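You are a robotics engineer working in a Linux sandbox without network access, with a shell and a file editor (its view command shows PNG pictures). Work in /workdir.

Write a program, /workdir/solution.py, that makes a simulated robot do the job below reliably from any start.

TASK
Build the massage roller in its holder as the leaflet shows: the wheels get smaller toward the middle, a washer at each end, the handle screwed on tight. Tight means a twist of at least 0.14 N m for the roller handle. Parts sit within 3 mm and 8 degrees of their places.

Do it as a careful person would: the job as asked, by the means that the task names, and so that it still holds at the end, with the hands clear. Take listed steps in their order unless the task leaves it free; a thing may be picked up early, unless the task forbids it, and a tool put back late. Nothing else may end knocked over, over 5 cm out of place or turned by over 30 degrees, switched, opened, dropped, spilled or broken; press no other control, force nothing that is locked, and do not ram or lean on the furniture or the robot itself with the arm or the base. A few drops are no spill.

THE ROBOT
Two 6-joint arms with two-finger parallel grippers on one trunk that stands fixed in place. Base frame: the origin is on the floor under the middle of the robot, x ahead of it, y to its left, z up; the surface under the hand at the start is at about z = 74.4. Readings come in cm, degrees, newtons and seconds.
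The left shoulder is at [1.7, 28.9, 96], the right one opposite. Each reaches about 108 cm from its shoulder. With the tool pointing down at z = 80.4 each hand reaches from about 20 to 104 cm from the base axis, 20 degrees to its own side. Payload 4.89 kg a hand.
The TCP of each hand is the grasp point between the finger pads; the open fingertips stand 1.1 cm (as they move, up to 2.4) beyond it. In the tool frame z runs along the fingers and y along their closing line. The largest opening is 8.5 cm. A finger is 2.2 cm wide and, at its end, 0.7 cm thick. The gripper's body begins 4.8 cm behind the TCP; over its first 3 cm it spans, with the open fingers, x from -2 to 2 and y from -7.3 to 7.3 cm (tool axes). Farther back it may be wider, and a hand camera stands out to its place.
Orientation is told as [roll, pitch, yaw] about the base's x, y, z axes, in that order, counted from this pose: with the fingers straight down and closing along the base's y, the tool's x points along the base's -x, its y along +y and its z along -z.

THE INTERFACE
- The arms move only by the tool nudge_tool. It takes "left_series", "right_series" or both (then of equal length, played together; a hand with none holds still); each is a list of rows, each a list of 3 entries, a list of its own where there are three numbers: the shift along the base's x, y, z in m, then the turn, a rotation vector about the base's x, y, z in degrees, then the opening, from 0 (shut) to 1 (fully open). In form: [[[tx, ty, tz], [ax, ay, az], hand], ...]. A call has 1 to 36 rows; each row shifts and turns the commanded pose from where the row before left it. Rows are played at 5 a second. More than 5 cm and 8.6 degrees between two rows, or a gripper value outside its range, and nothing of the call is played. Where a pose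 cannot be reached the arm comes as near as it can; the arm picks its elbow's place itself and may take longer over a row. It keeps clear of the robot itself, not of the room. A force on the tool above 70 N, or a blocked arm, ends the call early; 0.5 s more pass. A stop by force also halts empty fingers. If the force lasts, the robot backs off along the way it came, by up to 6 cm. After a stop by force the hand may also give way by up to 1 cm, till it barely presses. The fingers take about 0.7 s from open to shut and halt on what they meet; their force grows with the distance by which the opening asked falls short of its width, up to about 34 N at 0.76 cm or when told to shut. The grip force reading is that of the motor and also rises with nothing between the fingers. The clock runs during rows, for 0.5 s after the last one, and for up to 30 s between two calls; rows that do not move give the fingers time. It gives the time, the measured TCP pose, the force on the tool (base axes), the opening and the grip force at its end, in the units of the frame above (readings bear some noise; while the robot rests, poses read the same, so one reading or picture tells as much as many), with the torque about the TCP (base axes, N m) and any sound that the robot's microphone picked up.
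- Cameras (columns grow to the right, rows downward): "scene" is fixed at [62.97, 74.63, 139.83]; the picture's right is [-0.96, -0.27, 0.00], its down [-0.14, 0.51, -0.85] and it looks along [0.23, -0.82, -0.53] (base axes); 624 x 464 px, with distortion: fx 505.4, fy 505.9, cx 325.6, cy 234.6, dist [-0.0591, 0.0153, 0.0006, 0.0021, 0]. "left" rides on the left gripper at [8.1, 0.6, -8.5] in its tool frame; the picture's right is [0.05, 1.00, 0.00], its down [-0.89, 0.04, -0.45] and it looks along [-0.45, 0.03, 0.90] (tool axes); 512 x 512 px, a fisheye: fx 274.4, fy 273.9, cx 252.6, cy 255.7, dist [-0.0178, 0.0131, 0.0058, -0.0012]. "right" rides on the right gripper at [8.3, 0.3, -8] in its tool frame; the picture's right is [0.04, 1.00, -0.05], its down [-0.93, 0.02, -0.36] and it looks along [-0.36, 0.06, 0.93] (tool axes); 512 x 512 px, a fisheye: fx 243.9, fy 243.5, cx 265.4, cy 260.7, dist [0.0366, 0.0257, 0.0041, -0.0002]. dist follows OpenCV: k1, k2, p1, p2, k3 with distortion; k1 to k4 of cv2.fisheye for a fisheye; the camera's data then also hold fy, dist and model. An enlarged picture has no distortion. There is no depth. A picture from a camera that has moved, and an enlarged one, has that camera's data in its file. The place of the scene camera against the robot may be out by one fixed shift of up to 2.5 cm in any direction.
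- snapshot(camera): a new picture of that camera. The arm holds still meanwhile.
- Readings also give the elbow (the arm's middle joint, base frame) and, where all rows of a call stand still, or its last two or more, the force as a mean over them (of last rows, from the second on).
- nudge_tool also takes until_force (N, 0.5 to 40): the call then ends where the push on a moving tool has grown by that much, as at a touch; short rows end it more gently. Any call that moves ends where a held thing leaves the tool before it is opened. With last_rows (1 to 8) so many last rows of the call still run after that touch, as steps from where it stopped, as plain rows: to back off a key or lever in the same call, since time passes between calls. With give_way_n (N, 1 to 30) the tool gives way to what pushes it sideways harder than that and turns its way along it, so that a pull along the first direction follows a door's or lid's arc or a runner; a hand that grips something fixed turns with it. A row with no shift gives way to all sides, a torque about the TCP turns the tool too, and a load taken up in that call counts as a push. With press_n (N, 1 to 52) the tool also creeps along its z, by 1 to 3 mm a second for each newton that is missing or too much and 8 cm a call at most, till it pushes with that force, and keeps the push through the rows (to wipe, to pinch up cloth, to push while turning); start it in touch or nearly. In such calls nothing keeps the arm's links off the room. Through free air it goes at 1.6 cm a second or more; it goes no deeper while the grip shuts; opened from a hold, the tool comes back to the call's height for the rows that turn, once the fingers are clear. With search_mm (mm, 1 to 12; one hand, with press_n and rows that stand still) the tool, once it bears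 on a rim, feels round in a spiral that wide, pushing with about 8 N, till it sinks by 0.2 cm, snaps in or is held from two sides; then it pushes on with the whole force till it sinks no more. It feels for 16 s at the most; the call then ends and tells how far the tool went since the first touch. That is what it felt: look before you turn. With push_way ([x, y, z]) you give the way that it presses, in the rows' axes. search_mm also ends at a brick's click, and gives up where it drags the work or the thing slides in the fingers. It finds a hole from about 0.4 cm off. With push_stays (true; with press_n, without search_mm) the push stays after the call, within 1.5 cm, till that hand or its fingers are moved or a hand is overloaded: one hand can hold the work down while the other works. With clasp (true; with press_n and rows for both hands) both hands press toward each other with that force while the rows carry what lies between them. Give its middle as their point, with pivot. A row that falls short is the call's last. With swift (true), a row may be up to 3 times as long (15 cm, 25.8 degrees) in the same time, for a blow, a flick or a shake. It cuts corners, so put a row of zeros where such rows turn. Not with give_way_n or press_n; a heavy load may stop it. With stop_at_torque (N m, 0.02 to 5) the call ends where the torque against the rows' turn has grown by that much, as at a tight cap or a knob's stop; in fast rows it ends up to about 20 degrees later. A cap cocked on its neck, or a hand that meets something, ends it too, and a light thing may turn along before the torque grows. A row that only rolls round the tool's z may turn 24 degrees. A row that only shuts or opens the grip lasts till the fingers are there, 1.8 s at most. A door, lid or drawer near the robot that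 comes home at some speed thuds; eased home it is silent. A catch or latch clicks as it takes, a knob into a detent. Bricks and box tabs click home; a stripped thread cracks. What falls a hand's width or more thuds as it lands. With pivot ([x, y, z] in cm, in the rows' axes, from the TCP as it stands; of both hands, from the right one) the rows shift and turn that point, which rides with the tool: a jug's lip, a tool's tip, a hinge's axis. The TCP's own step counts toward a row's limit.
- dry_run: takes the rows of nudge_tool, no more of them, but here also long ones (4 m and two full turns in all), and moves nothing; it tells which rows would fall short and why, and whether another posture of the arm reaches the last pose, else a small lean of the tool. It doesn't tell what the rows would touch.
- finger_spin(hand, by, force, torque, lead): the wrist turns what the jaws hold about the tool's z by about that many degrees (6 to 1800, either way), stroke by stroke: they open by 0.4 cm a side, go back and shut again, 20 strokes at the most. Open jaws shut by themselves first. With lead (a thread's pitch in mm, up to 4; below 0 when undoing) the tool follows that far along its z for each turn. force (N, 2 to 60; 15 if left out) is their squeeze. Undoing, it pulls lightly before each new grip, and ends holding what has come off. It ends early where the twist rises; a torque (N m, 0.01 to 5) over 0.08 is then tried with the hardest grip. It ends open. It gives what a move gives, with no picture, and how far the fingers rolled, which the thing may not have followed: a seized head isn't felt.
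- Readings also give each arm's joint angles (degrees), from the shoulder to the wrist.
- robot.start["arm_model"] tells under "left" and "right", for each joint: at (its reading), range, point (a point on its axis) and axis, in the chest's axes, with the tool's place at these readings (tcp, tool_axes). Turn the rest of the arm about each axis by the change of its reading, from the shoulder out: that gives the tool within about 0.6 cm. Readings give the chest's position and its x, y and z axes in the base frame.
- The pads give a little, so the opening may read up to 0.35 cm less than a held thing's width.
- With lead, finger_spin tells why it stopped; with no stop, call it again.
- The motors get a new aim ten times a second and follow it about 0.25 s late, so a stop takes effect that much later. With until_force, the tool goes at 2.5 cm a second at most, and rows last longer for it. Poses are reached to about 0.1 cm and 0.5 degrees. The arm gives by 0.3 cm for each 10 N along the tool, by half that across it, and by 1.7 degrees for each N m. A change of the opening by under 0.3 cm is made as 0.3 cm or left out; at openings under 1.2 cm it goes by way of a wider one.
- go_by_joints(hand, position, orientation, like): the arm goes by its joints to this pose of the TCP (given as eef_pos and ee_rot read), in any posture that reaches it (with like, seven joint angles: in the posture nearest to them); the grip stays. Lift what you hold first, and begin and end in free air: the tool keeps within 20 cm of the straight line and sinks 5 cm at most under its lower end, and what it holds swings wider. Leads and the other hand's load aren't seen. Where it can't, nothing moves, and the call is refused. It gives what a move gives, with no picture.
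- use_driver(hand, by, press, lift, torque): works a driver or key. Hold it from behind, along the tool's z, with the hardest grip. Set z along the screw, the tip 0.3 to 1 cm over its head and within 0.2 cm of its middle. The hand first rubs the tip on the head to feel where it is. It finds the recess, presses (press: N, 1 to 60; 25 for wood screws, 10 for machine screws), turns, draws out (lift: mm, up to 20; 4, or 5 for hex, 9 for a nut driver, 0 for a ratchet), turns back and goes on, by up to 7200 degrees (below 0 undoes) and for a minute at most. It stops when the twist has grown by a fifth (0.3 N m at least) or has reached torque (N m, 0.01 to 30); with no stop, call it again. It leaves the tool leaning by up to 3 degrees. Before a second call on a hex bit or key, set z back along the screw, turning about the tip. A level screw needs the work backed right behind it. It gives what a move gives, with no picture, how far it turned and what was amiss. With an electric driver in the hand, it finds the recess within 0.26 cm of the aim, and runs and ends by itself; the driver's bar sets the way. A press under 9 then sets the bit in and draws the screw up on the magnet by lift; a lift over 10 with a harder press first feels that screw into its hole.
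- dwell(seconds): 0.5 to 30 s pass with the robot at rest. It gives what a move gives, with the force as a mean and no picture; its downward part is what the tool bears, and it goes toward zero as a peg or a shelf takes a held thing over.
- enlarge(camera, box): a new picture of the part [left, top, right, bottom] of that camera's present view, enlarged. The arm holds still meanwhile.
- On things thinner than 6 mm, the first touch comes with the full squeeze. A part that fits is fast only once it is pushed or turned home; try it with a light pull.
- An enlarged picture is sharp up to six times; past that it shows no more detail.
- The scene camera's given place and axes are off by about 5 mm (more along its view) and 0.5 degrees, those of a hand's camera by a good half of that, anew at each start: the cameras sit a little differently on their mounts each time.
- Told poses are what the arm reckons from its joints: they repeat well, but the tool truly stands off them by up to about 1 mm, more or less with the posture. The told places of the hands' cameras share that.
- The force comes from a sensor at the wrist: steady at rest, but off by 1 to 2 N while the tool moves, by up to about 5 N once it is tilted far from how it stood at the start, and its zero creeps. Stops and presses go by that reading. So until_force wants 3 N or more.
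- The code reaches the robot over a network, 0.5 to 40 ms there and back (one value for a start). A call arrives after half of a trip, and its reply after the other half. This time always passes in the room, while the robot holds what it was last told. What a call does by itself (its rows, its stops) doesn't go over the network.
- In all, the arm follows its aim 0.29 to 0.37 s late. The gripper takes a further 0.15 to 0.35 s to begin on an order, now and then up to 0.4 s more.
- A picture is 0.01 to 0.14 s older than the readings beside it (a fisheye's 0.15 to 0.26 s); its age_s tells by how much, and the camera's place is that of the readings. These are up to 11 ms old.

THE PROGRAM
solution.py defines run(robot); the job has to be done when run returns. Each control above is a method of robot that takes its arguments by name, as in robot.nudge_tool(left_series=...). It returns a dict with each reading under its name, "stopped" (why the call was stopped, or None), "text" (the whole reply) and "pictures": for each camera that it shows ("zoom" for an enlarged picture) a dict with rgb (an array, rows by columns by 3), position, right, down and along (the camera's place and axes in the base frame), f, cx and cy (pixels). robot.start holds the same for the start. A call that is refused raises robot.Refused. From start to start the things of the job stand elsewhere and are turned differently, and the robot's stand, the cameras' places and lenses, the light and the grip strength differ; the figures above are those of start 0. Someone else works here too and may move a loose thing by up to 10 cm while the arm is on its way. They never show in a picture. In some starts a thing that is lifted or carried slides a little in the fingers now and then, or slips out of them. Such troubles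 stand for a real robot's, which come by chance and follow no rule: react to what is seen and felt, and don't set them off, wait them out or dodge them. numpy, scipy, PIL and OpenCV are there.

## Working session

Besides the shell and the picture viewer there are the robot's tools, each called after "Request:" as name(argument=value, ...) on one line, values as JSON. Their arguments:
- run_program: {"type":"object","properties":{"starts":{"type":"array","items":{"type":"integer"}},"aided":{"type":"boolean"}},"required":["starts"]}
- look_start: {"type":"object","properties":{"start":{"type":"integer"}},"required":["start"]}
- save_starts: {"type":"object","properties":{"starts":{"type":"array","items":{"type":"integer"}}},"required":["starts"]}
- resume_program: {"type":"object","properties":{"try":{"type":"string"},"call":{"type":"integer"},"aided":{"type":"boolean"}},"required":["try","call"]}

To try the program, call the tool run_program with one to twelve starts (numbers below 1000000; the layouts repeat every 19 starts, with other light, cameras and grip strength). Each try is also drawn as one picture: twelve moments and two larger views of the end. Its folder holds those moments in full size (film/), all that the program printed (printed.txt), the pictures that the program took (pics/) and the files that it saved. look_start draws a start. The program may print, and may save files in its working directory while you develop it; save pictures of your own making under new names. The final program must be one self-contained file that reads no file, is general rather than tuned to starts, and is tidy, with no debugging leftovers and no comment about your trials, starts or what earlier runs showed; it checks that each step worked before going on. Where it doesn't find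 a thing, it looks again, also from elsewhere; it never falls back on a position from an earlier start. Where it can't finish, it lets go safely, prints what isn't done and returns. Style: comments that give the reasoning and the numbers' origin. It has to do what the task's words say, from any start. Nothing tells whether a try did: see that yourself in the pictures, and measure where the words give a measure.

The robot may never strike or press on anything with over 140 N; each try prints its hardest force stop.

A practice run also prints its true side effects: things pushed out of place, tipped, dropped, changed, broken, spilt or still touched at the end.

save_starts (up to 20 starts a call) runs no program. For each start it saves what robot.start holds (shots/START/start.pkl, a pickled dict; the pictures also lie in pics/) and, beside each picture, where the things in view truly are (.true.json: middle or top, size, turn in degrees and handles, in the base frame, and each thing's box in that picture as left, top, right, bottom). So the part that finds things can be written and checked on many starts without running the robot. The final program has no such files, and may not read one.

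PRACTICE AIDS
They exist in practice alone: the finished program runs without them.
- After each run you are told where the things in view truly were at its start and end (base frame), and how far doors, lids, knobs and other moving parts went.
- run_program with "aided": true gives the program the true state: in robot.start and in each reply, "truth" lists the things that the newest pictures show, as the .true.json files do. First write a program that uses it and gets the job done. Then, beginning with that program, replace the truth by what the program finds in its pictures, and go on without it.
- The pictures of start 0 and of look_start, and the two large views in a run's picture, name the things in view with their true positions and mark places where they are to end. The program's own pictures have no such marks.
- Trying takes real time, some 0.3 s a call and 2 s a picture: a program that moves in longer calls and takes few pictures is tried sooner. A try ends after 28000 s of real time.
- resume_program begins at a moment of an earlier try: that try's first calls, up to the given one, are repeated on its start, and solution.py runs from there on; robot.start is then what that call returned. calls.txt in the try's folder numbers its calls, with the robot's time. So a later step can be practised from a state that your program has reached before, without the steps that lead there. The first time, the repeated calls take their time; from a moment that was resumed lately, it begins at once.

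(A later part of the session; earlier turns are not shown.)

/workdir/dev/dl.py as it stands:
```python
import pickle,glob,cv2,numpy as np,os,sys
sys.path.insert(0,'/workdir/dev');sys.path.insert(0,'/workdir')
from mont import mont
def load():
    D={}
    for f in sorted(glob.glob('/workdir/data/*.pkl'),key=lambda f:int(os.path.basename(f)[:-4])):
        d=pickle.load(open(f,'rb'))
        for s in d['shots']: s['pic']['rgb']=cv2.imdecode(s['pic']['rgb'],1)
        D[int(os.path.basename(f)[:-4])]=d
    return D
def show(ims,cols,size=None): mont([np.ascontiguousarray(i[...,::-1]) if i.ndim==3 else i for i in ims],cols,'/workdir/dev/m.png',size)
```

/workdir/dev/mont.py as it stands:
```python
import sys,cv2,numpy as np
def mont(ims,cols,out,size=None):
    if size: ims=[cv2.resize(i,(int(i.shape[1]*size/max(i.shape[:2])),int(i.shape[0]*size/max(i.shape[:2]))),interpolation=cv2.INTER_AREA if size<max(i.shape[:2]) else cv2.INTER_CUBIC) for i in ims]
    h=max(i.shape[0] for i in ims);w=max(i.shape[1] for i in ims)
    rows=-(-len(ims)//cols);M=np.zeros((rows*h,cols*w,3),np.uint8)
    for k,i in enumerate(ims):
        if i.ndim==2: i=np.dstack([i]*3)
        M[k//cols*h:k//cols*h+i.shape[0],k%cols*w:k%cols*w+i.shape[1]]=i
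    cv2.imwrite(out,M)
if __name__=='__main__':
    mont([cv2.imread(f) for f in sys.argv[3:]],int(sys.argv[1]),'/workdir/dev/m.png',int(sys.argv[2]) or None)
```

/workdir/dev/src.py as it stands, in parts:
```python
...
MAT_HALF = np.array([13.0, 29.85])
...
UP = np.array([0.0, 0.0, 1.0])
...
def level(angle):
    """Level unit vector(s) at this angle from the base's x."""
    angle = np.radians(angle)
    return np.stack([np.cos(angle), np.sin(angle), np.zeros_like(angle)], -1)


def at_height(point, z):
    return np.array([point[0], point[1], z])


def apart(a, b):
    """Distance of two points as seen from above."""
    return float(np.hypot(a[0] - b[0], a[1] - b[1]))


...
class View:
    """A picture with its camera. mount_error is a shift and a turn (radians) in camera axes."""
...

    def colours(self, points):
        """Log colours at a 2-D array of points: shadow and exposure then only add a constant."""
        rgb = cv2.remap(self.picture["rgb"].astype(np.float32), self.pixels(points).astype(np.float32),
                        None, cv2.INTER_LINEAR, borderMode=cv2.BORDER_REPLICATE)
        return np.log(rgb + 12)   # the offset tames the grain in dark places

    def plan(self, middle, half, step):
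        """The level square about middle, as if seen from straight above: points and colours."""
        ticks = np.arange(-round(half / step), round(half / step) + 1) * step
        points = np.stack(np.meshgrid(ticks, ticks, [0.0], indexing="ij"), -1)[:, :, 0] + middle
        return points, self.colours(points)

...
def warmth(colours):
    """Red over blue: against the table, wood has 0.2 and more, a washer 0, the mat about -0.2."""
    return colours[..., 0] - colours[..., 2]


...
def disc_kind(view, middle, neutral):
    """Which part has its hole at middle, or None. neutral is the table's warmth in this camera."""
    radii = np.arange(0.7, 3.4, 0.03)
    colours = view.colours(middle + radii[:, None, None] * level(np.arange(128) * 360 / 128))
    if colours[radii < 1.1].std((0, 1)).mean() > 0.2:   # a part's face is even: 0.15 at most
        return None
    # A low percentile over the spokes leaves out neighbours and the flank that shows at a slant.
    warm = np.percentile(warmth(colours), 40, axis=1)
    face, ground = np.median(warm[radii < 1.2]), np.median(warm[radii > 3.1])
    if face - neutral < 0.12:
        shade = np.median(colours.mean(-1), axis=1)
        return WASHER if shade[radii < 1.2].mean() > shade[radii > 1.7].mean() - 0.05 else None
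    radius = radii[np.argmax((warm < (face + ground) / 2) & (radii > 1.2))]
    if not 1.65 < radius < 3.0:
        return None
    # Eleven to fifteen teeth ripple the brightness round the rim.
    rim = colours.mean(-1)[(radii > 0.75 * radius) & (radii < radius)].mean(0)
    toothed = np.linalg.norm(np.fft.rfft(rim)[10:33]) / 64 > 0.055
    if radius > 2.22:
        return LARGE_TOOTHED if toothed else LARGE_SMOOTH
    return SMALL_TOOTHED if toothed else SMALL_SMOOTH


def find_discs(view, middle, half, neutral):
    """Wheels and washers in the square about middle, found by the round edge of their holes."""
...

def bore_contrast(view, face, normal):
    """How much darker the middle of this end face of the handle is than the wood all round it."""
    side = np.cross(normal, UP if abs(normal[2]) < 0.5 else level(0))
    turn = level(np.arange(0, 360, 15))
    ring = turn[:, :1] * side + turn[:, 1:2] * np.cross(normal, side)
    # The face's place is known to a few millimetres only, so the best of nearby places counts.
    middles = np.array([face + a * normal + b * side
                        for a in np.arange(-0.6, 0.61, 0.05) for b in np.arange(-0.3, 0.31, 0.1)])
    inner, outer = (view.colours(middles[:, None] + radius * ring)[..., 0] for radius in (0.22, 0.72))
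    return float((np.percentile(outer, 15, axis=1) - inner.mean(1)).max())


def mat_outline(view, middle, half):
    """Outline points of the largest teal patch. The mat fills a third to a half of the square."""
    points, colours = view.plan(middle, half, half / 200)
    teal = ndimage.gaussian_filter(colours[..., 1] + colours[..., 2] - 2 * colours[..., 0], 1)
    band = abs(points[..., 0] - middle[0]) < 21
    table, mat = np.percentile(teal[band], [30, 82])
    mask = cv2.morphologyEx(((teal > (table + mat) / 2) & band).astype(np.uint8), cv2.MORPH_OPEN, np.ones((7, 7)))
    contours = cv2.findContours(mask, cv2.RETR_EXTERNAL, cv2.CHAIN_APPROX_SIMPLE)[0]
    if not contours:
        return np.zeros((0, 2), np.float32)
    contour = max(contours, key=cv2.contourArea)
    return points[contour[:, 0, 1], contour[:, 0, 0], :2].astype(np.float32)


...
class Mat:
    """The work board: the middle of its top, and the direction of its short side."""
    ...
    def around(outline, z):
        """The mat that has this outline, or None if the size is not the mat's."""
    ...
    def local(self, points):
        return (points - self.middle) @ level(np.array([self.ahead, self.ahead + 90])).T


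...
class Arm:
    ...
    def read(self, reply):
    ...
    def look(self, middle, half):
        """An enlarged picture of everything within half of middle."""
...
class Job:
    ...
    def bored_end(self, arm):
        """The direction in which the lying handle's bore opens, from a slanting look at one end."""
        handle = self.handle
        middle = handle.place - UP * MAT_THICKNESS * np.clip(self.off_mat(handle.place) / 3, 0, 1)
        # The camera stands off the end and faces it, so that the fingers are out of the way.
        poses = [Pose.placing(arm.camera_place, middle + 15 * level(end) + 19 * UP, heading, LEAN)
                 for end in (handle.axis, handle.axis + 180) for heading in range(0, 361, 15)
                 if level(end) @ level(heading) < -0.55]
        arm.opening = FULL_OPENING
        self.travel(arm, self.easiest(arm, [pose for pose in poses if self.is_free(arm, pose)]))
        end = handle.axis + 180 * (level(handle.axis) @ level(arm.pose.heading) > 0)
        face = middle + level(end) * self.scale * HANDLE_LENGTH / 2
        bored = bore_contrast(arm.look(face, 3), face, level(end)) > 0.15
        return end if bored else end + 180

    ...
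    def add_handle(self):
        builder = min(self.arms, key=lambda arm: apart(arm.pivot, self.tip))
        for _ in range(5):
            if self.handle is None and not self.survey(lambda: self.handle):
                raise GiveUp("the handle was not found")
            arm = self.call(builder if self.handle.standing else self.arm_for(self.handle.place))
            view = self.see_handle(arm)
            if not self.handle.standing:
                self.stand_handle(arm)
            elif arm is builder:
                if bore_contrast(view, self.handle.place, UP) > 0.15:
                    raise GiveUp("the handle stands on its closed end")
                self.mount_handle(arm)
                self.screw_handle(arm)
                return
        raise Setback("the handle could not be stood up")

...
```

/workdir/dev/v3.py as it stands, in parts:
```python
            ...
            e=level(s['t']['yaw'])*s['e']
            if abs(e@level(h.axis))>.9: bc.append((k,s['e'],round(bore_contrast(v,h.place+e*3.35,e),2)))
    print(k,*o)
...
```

```bash
cd /workdir && sed -n 560,760p dev/src.py; wc -l dev/src.py
```

```text
    def park(self, arm):
        if arm in self.working:
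            self.travel(arm, self.parking(arm))
            self.working.remove(arm)

    def call(self, arm):
        """Give this arm the mat to itself."""
        for other in self.arms:
            if other is not arm:
                self.park(other)
        self.working.add(arm)
        return arm

    def arm_for(self, place):
        """The arm on this side of the rod, which never has to reach across it."""
        return self.arms[0] if place[1] > self.tip[1] else self.arms[1]

    def easiest(self, arm, poses, width=FULL_OPENING, but=None, rise=0.0):
        """Of these poses, the reachable one with room round the hand and the least turn of the wrist."""
        rated = []
        for pose in poses:
            hull = arm.hull(pose, width)
            if hull is None or arm.wrist(pose.shifted(UP * rise)) is None:
                continue
            middles, radii = hull
            room = self.clearance(middles, radii + 0.3 * (radii > 1) + 0.7 * (radii > 2.2), but)
            if room < -0.25 or (middles[:, 2] - radii)[radii > 1].min() < self.mat.z + 0.5:
                continue
            sunk = middles[:, 2] - radii < self.mat.z - 0.1
            if sunk.any():   # fingers that go down to the table must miss the mat's edge
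                room = min(room, (self.off_mat(middles) - radii)[sunk].min())
            # The leaflet leans back behind the mat, by about 0.45 for each cm of height.
            behind = self.mat.local(middles)[:, 0] + radii - 0.45 * (middles[:, 2] - self.mat.z) - MAT_HALF[0]
            cost = -8 * min(room, 0.7) + max(behind.max() - 2, 0) + abs(pose.heading - arm.easy_heading) / 90
            rated.append((cost, pose))
        if not rated:
            raise Setback(f"the {arm.side} hand has no room or reach there")
        return min(rated, key=lambda entry: entry[0])[1]

    def look_down(self, arm, place, height, half):
        """A picture from straight above place."""
        arm.opening = FULL_OPENING
        poses = [Pose.placing(arm.camera_place, place + UP * height, heading, LEAN) for heading in range(0, 361, 15)]
        self.travel(arm, self.easiest(arm, [pose for pose in poses if self.is_free(arm, pose)]))
        return arm.look(place, half)

    def free_spots(self, arm, room):
        """Places well on the mat, on this arm's side, with this much room; the handiest first."""
        spots = [self.mat.point(ahead, -arm.inward * aside) for ahead in range(-8, 9, 2) for aside in range(10, 25, 2)]
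        spots.sort(key=lambda spot: apart(spot, self.mat.point(-4, -14 * arm.inward)))
        return [at_height(spot, arm.mat_z) for spot in spots if self.clearance(spot[None], np.zeros(1)) > room]

    # ----- Finding things -----

    def overhead(self, arm, place):
        """The camera 40 above place; with this small lean the fingers hide nothing near it."""
        return Pose.placing(arm.camera_place, place + 40 * UP, arm.easy_heading, 10.0)

    def find_mat(self):
        """Find the mat roughly. The work lies ahead, about between the hands."""
        between = np.array([76, np.mean([arm.pose.tcp[1] for arm in self.arms]), TABLE_GUESS + MAT_THICKNESS])
        self.working.update(self.arms)
        for shift in ([0, 0, 0], [-6, 10, 0], [-6, -10, 0], [4, 0, 0]):
            for arm in self.arms:
                arm.move(self.overhead(arm, between + shift + [0, -20 * arm.inward, 0]))
            for arm in self.arms:
                self.mat = Mat.around(mat_outline(arm.snapshot(), between + shift, 48), between[2])
                if self.mat:
                    self.tip = self.mat.point(HOLDER_AHEAD, 0) + UP * TIP_HEIGHT
                    return
        raise GiveUp("the work board was not found")

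    def calibrate(self, arm):
        """Measure the rod's tip and the camera's mounting error together, from several sides.

        The tip's bright face and the holder's white top are sharp circles, one above the other.
        """
        self.call(arm)
        tip, holder = self.tip, at_height(self.tip, self.mat.z + self.scale * HOLDER_HEIGHT)
        back = at_height(arm.pivot - tip, 0) / apart(arm.pivot, tip)
        sightings = []

        def misfit(unknown):
            error, marks = unknown[:6], unknown[6:].reshape(2, 3)
            misses = [(View(view.picture, error).pixels(marks[mark]) - pixel) / view.picture["f"]
                      * np.linalg.norm(marks[mark] - view.picture["position"]) for view, mark, pixel in sightings]
            # Sightings are good to 0.2 mm; the mount is off by about 3 mm and 0.3 degrees.
            return np.concatenate([np.ravel(misses) / 0.02, error[:3] / 0.3, error[3:] / 0.005])

        for turn, lean, aside in ((0, LEAN, 0), (0, LEAN, 5), (80, 30, 3), (30, 5, 3), (0, 55, 0)):
            # Where the arm is stretched, a pose nearer to the easy one has to do.
            poses = [Pose.placing(arm.camera_place, tip + 18 * UP + aside * back,
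                                  arm.easy_heading + arm.inward * (10 + share * turn), LEAN + share * (lean - LEAN))
                     for share in np.linspace(1, 0, 11)]
            pose = next((pose for pose in poses if self.is_free(arm, pose)), None)
            if pose is None:
                continue
            self.travel(arm, pose)
            view = arm.look(tip, 5.5)
            foot = find_circle(view, holder, (0.88 * HOLDER_RADIUS, 1.12 * HOLDER_RADIUS), 4, bright=True)
            if foot is None:
                continue
            top = find_circle(view, at_height(foot, tip[2]), (0.8 * TIP_RADIUS, 1.2 * TIP_RADIUS), 0.8, bright=True)
            if top is None:
                continue
            if not sightings:
                tip, holder = top, foot
            sightings += [(view, 0, view.pixels(top)), (view, 1, view.pixels(foot))]
        if len(sightings) < 8:
            raise Setback("the rod was not seen from enough sides")
        fit = optimize.least_squares(misfit, np.concatenate([arm.mount_error, tip, holder]),
                                     loss="soft_l1", f_scale=2, x_scale="jac")
        if np.abs(fit.fun).max() > 6:
            raise Setback("the sightings of the rod disagree")
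        arm.mount_error, arm.tip, holder = fit.x[:6], fit.x[6:9], fit.x[9:]
        self.tip = arm.tip
        self.scale = (arm.tip[2] - holder[2]) / (TIP_HEIGHT - HOLDER_HEIGHT)
        arm.mat_z = holder[2] - self.scale * HOLDER_HEIGHT
        self.mat = replace(self.mat, middle=at_height(self.mat.middle, arm.mat_z))

    def measure_mat(self):
        """The mat's exact place and each camera's colour cast, now that heights are known."""
        places = [self.mat.point(0, -16 * arm.inward) for arm in self.arms]
        views = [self.overview(arm, place) for arm, place in zip(self.arms, places)]
        mat = Mat.around(np.vstack([mat_outline(view, place, 22) for view, place in zip(views, places)]), self.mat.z)
        if mat is None:
            raise Setback("the mat's outline was not clear")
        self.mat = mat
        for arm, view, place in zip(self.arms, views, places):
            points, colours = view.plan(place, 18, 0.3)
            arm.neutral = float(np.median(warmth(colours)[abs(self.off_mat(points) - 2) < 1]))
            self.note(arm, view, place, 22)

    def touch_mat(self, arm):
        """The mat's height by touch: a washer leaves the fingers only a millimetre or two to spare."""
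        self.call(arm)
        arm.opening = 3.0
        corner = np.array([-1.1, 0, fingertip(arm.opening)])
        for spot in self.free_spots(arm, 3.0)[::4][:4]:
            pose = self.easiest(arm, [Pose.placing(corner, spot, heading, LEAN) for heading in range(0, 361, 15)], 3.0)
            self.travel(arm, pose.shifted(3.5 * UP))
            touched = arm.feel(pose.shifted(-0.6 * UP), step=0.25)
            z = arm.where(corner)[2]
            arm.move(pose.shifted(6 * UP))
            if touched and abs(z - spot[2]) < 0.5:
                arm.mat_z = z
                return
        raise Setback("the mat was not felt where it was seen")

    def overview(self, arm, place):
        self.call(arm)
        arm.opening = FULL_OPENING
        pose = self.overhead(arm, place)
        while arm.wrist(pose) is None and pose.tcp[0] > 50:   # too far out: look from nearer by
            pose = pose.shifted([-2, 0, 0])
        self.travel(arm, pose)
        return arm.look(place, 23)

    def other_wood(self):
        """Circles that cover the wheels and the axle, to tell the handle from them."""
        top = self.tip[2] + self.seat(self.threaded)
        axle = [(at_height(self.tip, z), 3.0 + 0.12 * (z - self.mat.z)) for z in np.linspace(self.mat.z + 3, top, 12)]
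        return axle + [(disc.place, disc.kind.radius + 0.5) for disc in self.discs if disc.kind is not WASHER]

    def note(self, arm, view, place, half):
        """Enter the loose things that this view shows within half of place; gives the discs."""
        middle = at_height(place, self.mat.z + 1.2)
        found = []
        for disc in find_discs(view, middle, half, arm.neutral):
            ground = self.mat.z - MAT_THICKNESS * (self.off_mat(disc.place) > disc.kind.radius)
            disc.place = view.slide(disc.place, ground + self.scale * disc.kind.thickness)
            # Parts on the rod show along the rod's own image.
            on_rod = min(apart(disc.place, view.slide(at_height(self.tip, z), disc.place[2]))
                         for z in np.linspace(self.mat.z, self.tip[2], 60)) < 1.5
            if not on_rod:
                found.append(disc)
        self.discs = found + [old for old in self.discs if all(apart(old.place, new.place) > 2 for new in found)]
        for handle in find_handles(view, middle, half, arm.neutral, self.other_wood()):
            if self.off_mat(handle.place) < 14:
                if self.handle is None or self.off_mat(handle.place) < max(self.off_mat(self.handle.place) + 1, 5):
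                    self.handle = handle
                    break
        return found

    def survey(self, enough):
        """Look the table over afresh, from more and more places, till enough() holds."""
        self.discs, self.handle = [], None
        for ahead, aside in ((0, 16), (-7, 5), (14, 12), (-2, 38), (18, 38)):
            for arm in sorted(self.arms, key=lambda arm: arm not in self.working):
                place = self.mat.point(ahead, -aside * arm.inward)
                self.note(arm, self.overview(arm, place), place, 22)
            if enough():
                return True
        return False

    def loose(self, kind):
        return [disc for disc in self.discs if disc.kind is kind]

    # ----- Taking and putting down -----

    def close_on(self, arm, pose, name, middle, radius, height, widths):
1061 dev/src.py
```

```bash
cd /workdir && sed -n 758,780p dev/src.py; cat > dev/t1.py <<'E'
from dl import *
from src import *
D=load();ims=[]
for k,d in D.items():
    ax=[t for t in d['T'] if 'axle' in t['name']][0]
    for s in d['shots']:
        if s['tag']=='raw':
            v=View(s['pic'],np.zeros(6));mid=np.array([76,ax['centre'][1]+8,75.15])
            o=mat_outline(v,mid,48)
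            r=cv2.minAreaRect(o) if len(o)>3 else None
            m=Mat.around(o,75.15)
            print(k,s['side'],np.round(r[1],1) if r else None,m is not None)
            if m is None:
                p,c=v.plan(mid,48,.24);im=np.clip(np.exp(c)-12,0,255).astype(np.uint8)
                teal=c[...,1]+c[...,2]-2*c[...,0]
                for q in o: cv2.circle(im,(int((q[1]-mid[1])/.24+200),int((q[0]-mid[0])/.24+200)),1,(255,0,0))
                ims+=[im,np.clip(128+(teal-np.median(teal))*200,0,255).astype(np.uint8)]
show(ims[:16],4,320)
E
cd dev && python t1.py
```

```text
    # ----- Taking and putting down -----

    def close_on(self, arm, pose, name, middle, radius, height, widths):
        """Go down round a thing, grip it and lift it. widths: the range that the grip must read."""
        if arm.feel(pose):
            if arm.pose.tcp[2] > pose.tcp[2] + 0.65:
                raise Setback(f"a finger met something beside the {name}")
            arm.move(arm.pose.shifted(0.25 * UP))   # the fingertips come forward as they shut
        arm.grip(0)
        if not widths[0] < arm.width < widths[1]:
            raise Setback(f"the grip missed the {name}")
        arm.load = Load(name, arm.width, (middle - arm.pose.tcp) @ arm.axes * [1, 0, 1], radius, height)
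        arm.move(arm.pose.shifted(4 * UP))

    def let_go(self, arm):
        arm.load = None
        arm.grip(min(FULL_OPENING, arm.width + FINGER_ROOM + 0.3))

    def lower_onto_mat(self, arm, pose):
        """Set the load down at this pose by touch, let go and rise."""
        self.travel(arm, pose.shifted(3 * UP))
        arm.feel(pose.shifted(-0.8 * UP), step=0.2)
        place = arm.where(arm.load.middle)
0 left [71.  26.7] False
0 right [59.9 26.3] True
1 left [72.  26.4] False
1 right [57.9 25.2] True
2 left [68.8 26.2] False
2 right [28.2 87.3] False
3 left [71.1 27.1] False
3 right [30.4 87.7] False
5 left [28.2 70. ] False
5 right [25.5 58.6] True
6 left [26.8 61.3] True
6 right [28.8 90.1] False
9 left [70.6 30.5] False
9 right [30.4 88.3] False
11 left [27.3 68.9] False
11 right [25.9 59.8] True
14 left [60.9 26.5] True
14 right [86.4 27.6] False
15 left [27.3 68.9] False
15 right [24.9 57.2] True
16 left [28.3 70.3] False
16 right [26.2 60.3] True
18 left [26.6 70.8] False
18 right [27.1 62.1] True
32 left [56.6 24.6] True
32 right [85.3 28.8] False
```

View /workdir/dev/m.png

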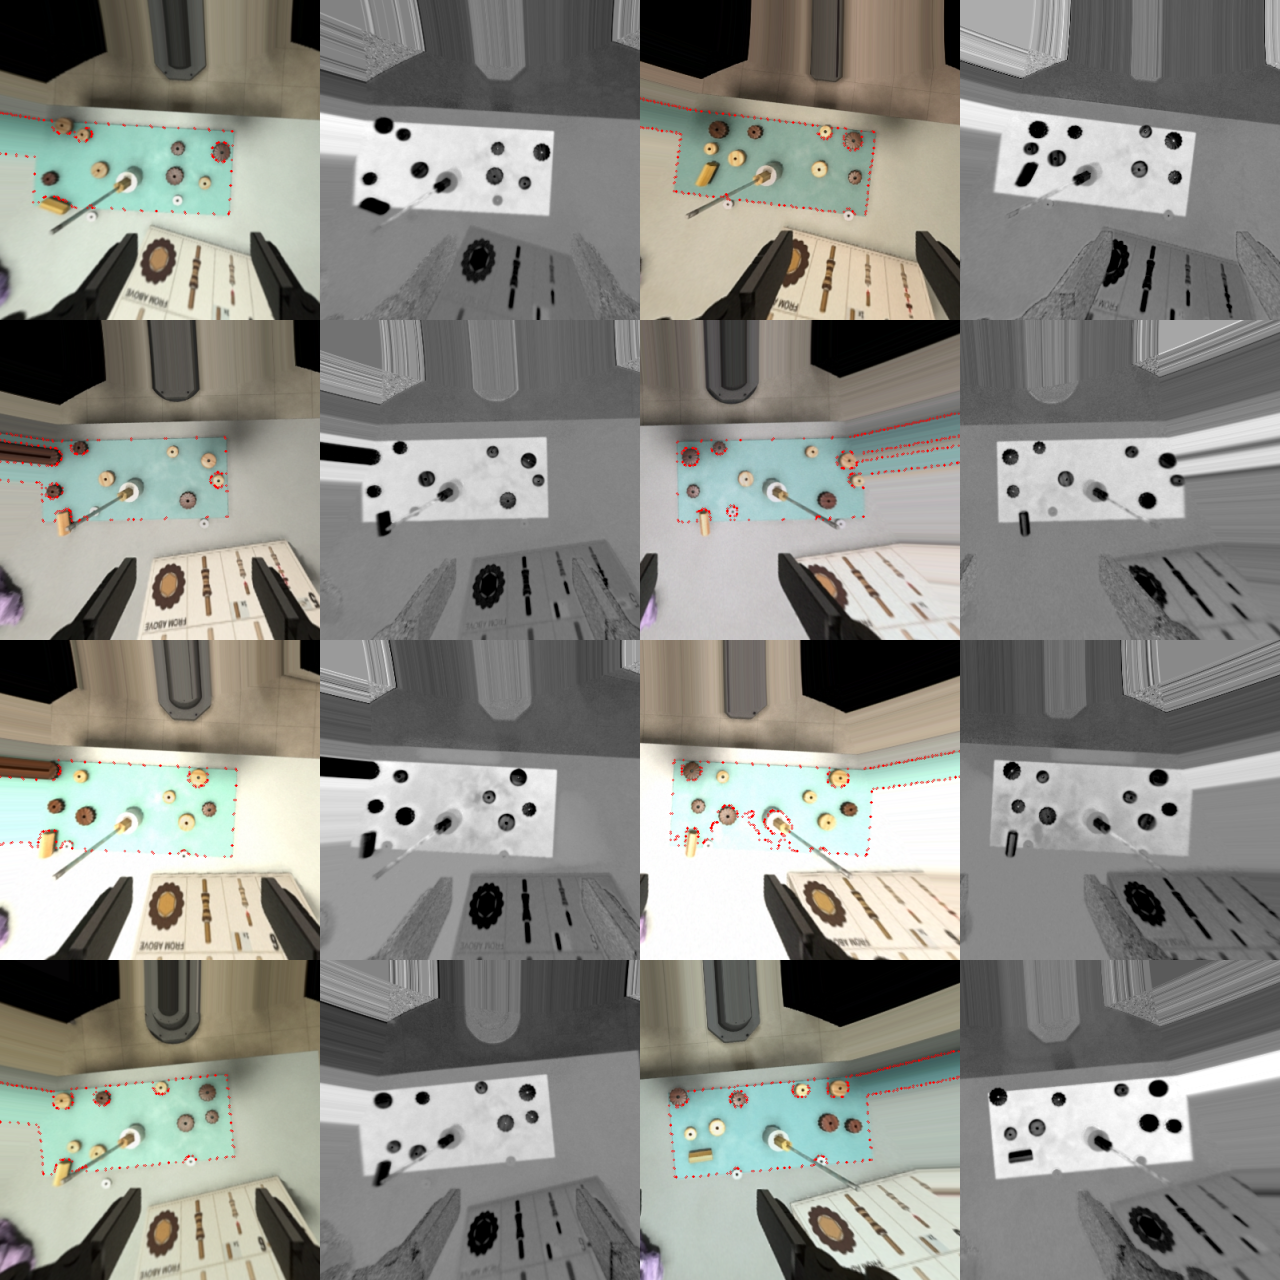

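```bash
cd /workdir && python - <<'E'
s=open('dev/src.py').read()
s=s.replace('''    def colours(self, points):
''','''    def shows(self, points):
        pixels = self.pixels(points)
        return ((pixels >= 0) & (pixels < self.picture["rgb"].shape[1::-1])).all(-1)

    def colours(self, points):
''')
s=s.replace('''    band = abs(points[..., 0] - middle[0]) < 21
''','''    band = (abs(points[..., 0] - middle[0]) < 21) & view.shows(points)
''')
open('dev/src.py','w').write(s)
E
cd dev && python t1.py 2>&1 | head -30; python v3.py
```

```text
0 left [59.2 25.7] True
0 right [59.9 26.3] True
1 left [58.2 25.5] True
1 right [57.9 25.2] True
2 left [24.3 56. ] True
2 right [24.7 55.9] True
3 left [60.8 27.1] True
3 right [60.1 26. ] True
5 left [25.2 57.9] True
5 right [25.5 58.6] True
6 left [26.8 61.3] True
6 right [26.  59.7] True
9 left [26.7 59.9] True
9 right [26.9 61.8] True
11 left [25.6 59. ] True
11 right [25.9 59.8] True
14 left [60.9 26.5] True
14 right [60.4 26.2] True
15 left [25.4 58.3] True
15 right [24.9 57.2] True
16 left [25.9 59.3] True
16 right [26.2 60.3] True
18 left [26.6 61.1] True
18 right [27.  62.1] True
32 left [56.6 24.6] True
32 right [56.6 24.5] True
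Traceback (most recent call last):
  File "/workdir/dev/t1.py", line 18, in <module>
    show(ims[:16],4,320)
    ~~~~^^^^^^^^^^^^^^^^
BAD 0 wide washer [80.66  9.55 76.3 ] large toothed wheel [80.5, 9.7, 75.9] [78.   17.18 75.  ]
BAD 0 high washer [80.56  9.76 76.3 ] large toothed wheel [80.5, 9.7, 75.9] [72.3 10.6 76.6]
0 [ 0.01 -0.1 ] [-0.37 -0.01] [ 7.36  3.   68.65]
BAD 1 high washer [80.87 18.18 76.7 ] small toothed wheel [80.9, 18.3, 76.2] [70.3 17.9 76.9]
1 [-0.04  0.09] [-0.52 -0.19] [  6.98   2.85 152.53]
2 [-0.32  0.41] [-0.16 -0.78] [7.01 2.89 5.86]
BAD 3 wide washer [75.13  0.3  76.1 ] small smooth wheel [75.3, 0.3, 75.6] [78.    7.65 75.  ]
BAD 3 high washer [75.24  0.33 76.1 ] small smooth wheel [75.3, 0.3, 75.6] [69.5  8.8 76.4]
3 [-0.26  0.1 ] [-0.57 -0.65] [  7.36   3.02 172.41]
5 [-0.55  0.89] [-0.77 -0.39] [  7.28   2.99 165.  ]
6 [ 0.24 -0.72] [ 0.12 -0.61] [ 7.02  2.88 98.13]
nohole 9 end washer
9 [-0.09  0.83] [-0.35  0.23] [  7.5    3.07 154.62]
BAD 11 wide washer [77.86 20.93 76.5 ] large toothed wheel [78.2, 21.2, 76.0] [78.   24.36 75.  ]
11 [-0.38 -0.45] [-0.44  0.33] [  7.25   2.96 121.57]
14 [-0.51 -0.14] [-0.53 -0.57] [  7.39   3.02 118.48]
15 [ 0.3  -0.35] [-0.11 -0.33] [ 6.79  2.89 12.53]
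16 [-0.64  1.06] [-0.87 -0.6 ] [  7.49   3.07 136.91]
18 [-0.61  0.19] [-0.39 -0.22] [ 7.59  3.06 19.74]
32 [-0.3   0.32] [ 0.11 -0.56] [  6.99   2.9  122.44]
324 [(1, 1, 0.04), (1, -1, 0.11), (2, 1, 0.66), (2, -1, 0.13), (3, 1, 0.77), (3, -1, 0.17), (5, 1, 0.46), (5, -1, 0.45), (6, -1, 0.96), (14, 1, 0.0), (14, -1, 1.14), (15, 1, 0.14), (15, -1, 0.67), (18, 1, 0.12), (18, -1, 0.58), (32, 1, 0.18), (32, -1, 0.54)]
```

```bash
cd /workdir/dev && cat > t2.py <<'E'
from dl import *
from src import *
np.set_printoptions(precision=2,suppress=True,linewidth=200)
D=load();ims=[];F={}
def pim(v,c,h): 
    p,col=v.plan(np.array(c,float),h,h/80);return np.clip(np.exp(col)-12,0,255).astype(np.uint8)
for k,d in D.items():
    zm=np.median([t['foot_top_z'][0] for t in d['T'] if 'wheel' in t['name']]);neutral={}
    ax=[t for t in d['T'] if 'axle' in t['name']][0];o=[]
    for s in d['shots']:
        v=View(s['pic'],np.zeros(6))
        if s['tag']=='raw':
            m=Mat.around(mat_outline(v,np.array([76,ax['centre'][1]+8,75.15]),48),75.15)
            p,c=v.plan(at_height(s['tcp'],zm),18,.3);off=(abs(m.local(p))-MAT_HALF).max(-1);neutral[s['side']]=np.median(warmth(c)[abs(off-2.5)<1])
        if s['tag'] in('wide','high'):
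            half=22 if s['tag']=='wide' else 12
            for q in find_discs(v,at_height(s['c'],zm+1.2),half,neutral[s['side']]):
                t=min(s['truth'],key=lambda t:apart(t['centre'],q.place))
                radii = np.arange(0.7, 3.4, 0.03)
                colours = v.colours(q.place + radii[:, None, None] * level(np.arange(128) * 360 / 128))
                warm = np.percentile(warmth(colours), 40, axis=1)
                face, ground = np.median(warm[radii < 1.2]), np.median(warm[radii > 3.1])
                radius = radii[np.argmax((warm < (face + ground) / 2) & (radii > 1.2))]
                rim = colours.mean(-1)[(radii > 0.75 * radius) & (radii < radius)].mean(0)
                F.setdefault(t['name'],[]).append((face-neutral[s['side']],radius,np.linalg.norm(np.fft.rfft(rim)[10:33]) / 64))
                if q.kind.name not in t['name']: ims.append(pim(v,q.place,4));print(k,F[t['name']][-1])
        if s['tag']=='near' and k==9 and 'washer' in s['t']['name']: ims.append(s['pic']['rgb'])
        if s['tag']=='end' and k in(1,5,3,32): ims.append(s['pic']['rgb'])
for n,f in F.items(): print(n,len(f));print(np.round(np.percentile(f,[0,5,50,95,100],axis=0).T,3).tolist())
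show(ims,6,200)
E
python t2.py
```

```text
0 (np.float32(0.11613631), np.float64(2.5300000000000016), np.float32(0.0976389))
0 (np.float32(0.11795287), np.float64(2.5600000000000014), np.float32(0.09880346))
1 (np.float32(0.11097604), np.float64(1.990000000000001), np.float32(0.1621499))
3 (np.float32(0.09549579), np.float64(1.930000000000001), np.float32(0.016756902))
3 (np.float32(0.09358473), np.float64(1.900000000000001), np.float32(0.01603788))
11 (np.float32(0.08230814), np.float64(2.5900000000000016), np.float32(0.11212095))
small toothed wheel 60
[[0.111, 0.147, 0.251, 0.379, 0.605], [1.93, 1.93, 2.02, 2.11, 2.14], [0.104, 0.118, 0.156, 0.184, 0.194]]
large toothed wheel 70
[[0.082, 0.127, 0.25, 0.448, 0.534], [2.47, 2.5, 2.62, 2.74, 2.77], [0.081, 0.097, 0.122, 0.149, 0.154]]
small smooth wheel 70
[[0.094, 0.179, 0.313, 0.433, 0.688], [1.75, 1.78, 1.84, 1.93, 1.96], [0.005, 0.006, 0.017, 0.023, 0.025]]
end washer 53
[[-0.135, -0.117, -0.024, 0.051, 0.057], [1.21, 1.21, 1.54, 1.774, 2.95], [0.001, 0.002, 0.006, 0.017, 0.035]]
large smooth wheel 71
[[0.195, 0.228, 0.366, 0.561, 0.693], [2.29, 2.32, 2.44, 2.5, 2.53], [0.011, 0.013, 0.02, 0.029, 0.035]]
```

View /workdir/dev/m.png

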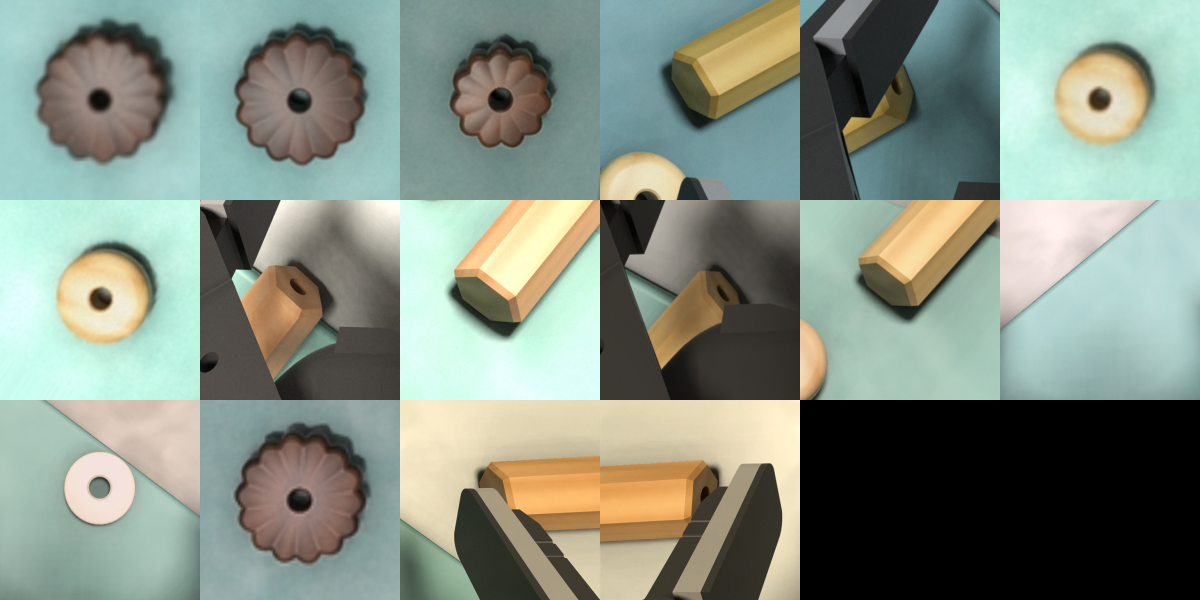

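```bash
cd /workdir && python - <<'E'
s=open('dev/src.py').read()
s=s.replace('''    if face - neutral < 0.12:
''','''    if warm.max() - neutral < 0.13:   # glare may grey a wheel's face, but not its rim
''')
s=s.replace('''def bore_contrast(view, face, normal):''','''def bore_contrast(view, face, normal, neutral):''')
s=s.replace('''    inner, outer = (view.colours(middles[:, None] + radius * ring)[..., 0] for radius in (0.22, 0.72))
    return float((np.percentile(outer, 15, axis=1) - inner.mean(1)).max())
''','''    inner, outer = (view.colours(middles[:, None] + radius * ring) for radius in (0.22, 0.72))
    contrast = np.percentile(outer[..., 0], 15, axis=1) - inner[..., 0].mean(1)
    in_wood = np.percentile(warmth(outer), 5, axis=1) - neutral > 0.2   # not the shadow beside it
    return float((contrast * in_wood).max())
''')
s=s.replace("bore_contrast(arm.look(face, 3), face, level(end))","bore_contrast(arm.look(face, 3), face, level(end), arm.neutral)")
s=s.replace("bore_contrast(view, self.handle.place, UP)","bore_contrast(view, self.handle.place, UP, arm.neutral)")
open('dev/src.py','w').write(s)
s=open('dev/v3.py').read().replace("h.place+e*3.35,e)","h.place+e*3.35,e,neutral['right'])");open('dev/v3.py','w').write(s)
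s=open('dev/t2.py').read().replace("(face-neutral","(warm.max()-neutral");open('dev/t2.py','w').write(s)
E
cd dev && python v3.py | grep -v '^[0-9]* \[ *-*[0-9]' ; python t2.py; cd ..; cat dev/src.py dev/wrap.py > solution.py
```

```text
nohole 9 end washer
324 [(1, 1, -0.0), (1, -1, -0.0), (2, 1, 0.66), (2, -1, -0.0), (3, 1, 0.77), (3, -1, 0.01), (5, 1, 0.33), (5, -1, -0.0), (6, -1, 0.96), (14, 1, -0.0), (14, -1, 0.0), (15, 1, 0.14), (15, -1, 0.04), (18, 1, 0.0), (18, -1, 0.58), (32, 1, -0.0), (32, -1, -0.0)]
small toothed wheel 60
[[0.167, 0.229, 0.336, 0.51, 0.656], [1.93, 1.93, 2.02, 2.11, 2.14], [0.104, 0.118, 0.156, 0.184, 0.194]]
large toothed wheel 70
[[0.176, 0.239, 0.349, 0.543, 0.635], [2.47, 2.5, 2.62, 2.74, 2.77], [0.081, 0.097, 0.122, 0.149, 0.154]]
small smooth wheel 70
[[0.336, 0.363, 0.445, 0.612, 0.7], [1.75, 1.78, 1.84, 1.93, 1.96], [0.005, 0.006, 0.017, 0.023, 0.025]]
end washer 53
[[-0.125, -0.092, 0.009, 0.066, 0.091], [1.21, 1.21, 1.54, 1.774, 2.95], [0.001, 0.002, 0.006, 0.017, 0.035]]
large smooth wheel 71
[[0.376, 0.394, 0.492, 0.712, 0.762], [2.29, 2.32, 2.44, 2.5, 2.53], [0.011, 0.013, 0.02, 0.029, 0.035]]
```

Request:
run_program(starts=[8], aided=true)

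```text
start 8: the program ran to its end; ended at 570 s after 283 calls; force stops 0; side effects: none; picture: runs/011_start8/film.png
truly, at the start (base frame, cm): end washer middle [86.1, 5.8, 74.6], turned 120.0 degrees; large toothed wheel middle [73.5, -34.2, 74.9], turned 78.0 degrees; large smooth wheel middle [68.0, 11.3, 74.9], turned 169.0 degrees; small toothed wheel middle [68.0, -22.7, 74.9], turned -102.0 degrees; small smooth wheel middle [80.9, 11.1, 74.9], turned 61.0 degrees; small smooth wheel middle [65.1, -1.1, 74.9], turned -15.0 degrees; small toothed wheel middle [82.5, -32.9, 74.9], turned -22.0 degrees; large smooth wheel middle [77.6, -28.7, 74.9], turned 105.0 degrees; large toothed wheel middle [83.0, -2.7, 74.9], turned -35.0 degrees; end washer middle [86.7, -28.0, 74.6], turned 23.0 degrees; roller handle middle [88.6, -31.7, 75.4], turned 3.0 degrees; roller axle middle [79.9, -11.2, 85.0], turned -89.0 degrees; roller work board middle [77.1, -11.3, 75.5], turned -89.0 degrees
truly, at the end (base frame, cm): end washer middle [79.9, -11.3, 81.6], turned 112.0 degrees; large toothed wheel middle [80.0, -11.2, 92.6], turned 78.0 degrees; large smooth wheel middle [79.9, -11.3, 84.1], turned 167.0 degrees; small toothed wheel middle [79.9, -11.2, 85.5], turned -102.0 degrees; small smooth wheel middle [80.0, -11.3, 88.3], turned 65.0 degrees; small smooth wheel middle [79.9, -11.3, 86.9], turned -15.0 degrees; small toothed wheel middle [80.0, -11.3, 89.7], turned 20.0 degrees; large smooth wheel middle [80.0, -11.2, 91.2], turned 109.0 degrees; large toothed wheel middle [79.9, -11.2, 82.7], turned -26.0 degrees; end washer middle [80.0, -11.3, 93.7], turned -43.0 degrees; roller handle middle [79.9, -11.3, 97.6], turned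 97.0 degrees
The roller is built and its handle is tight.
```

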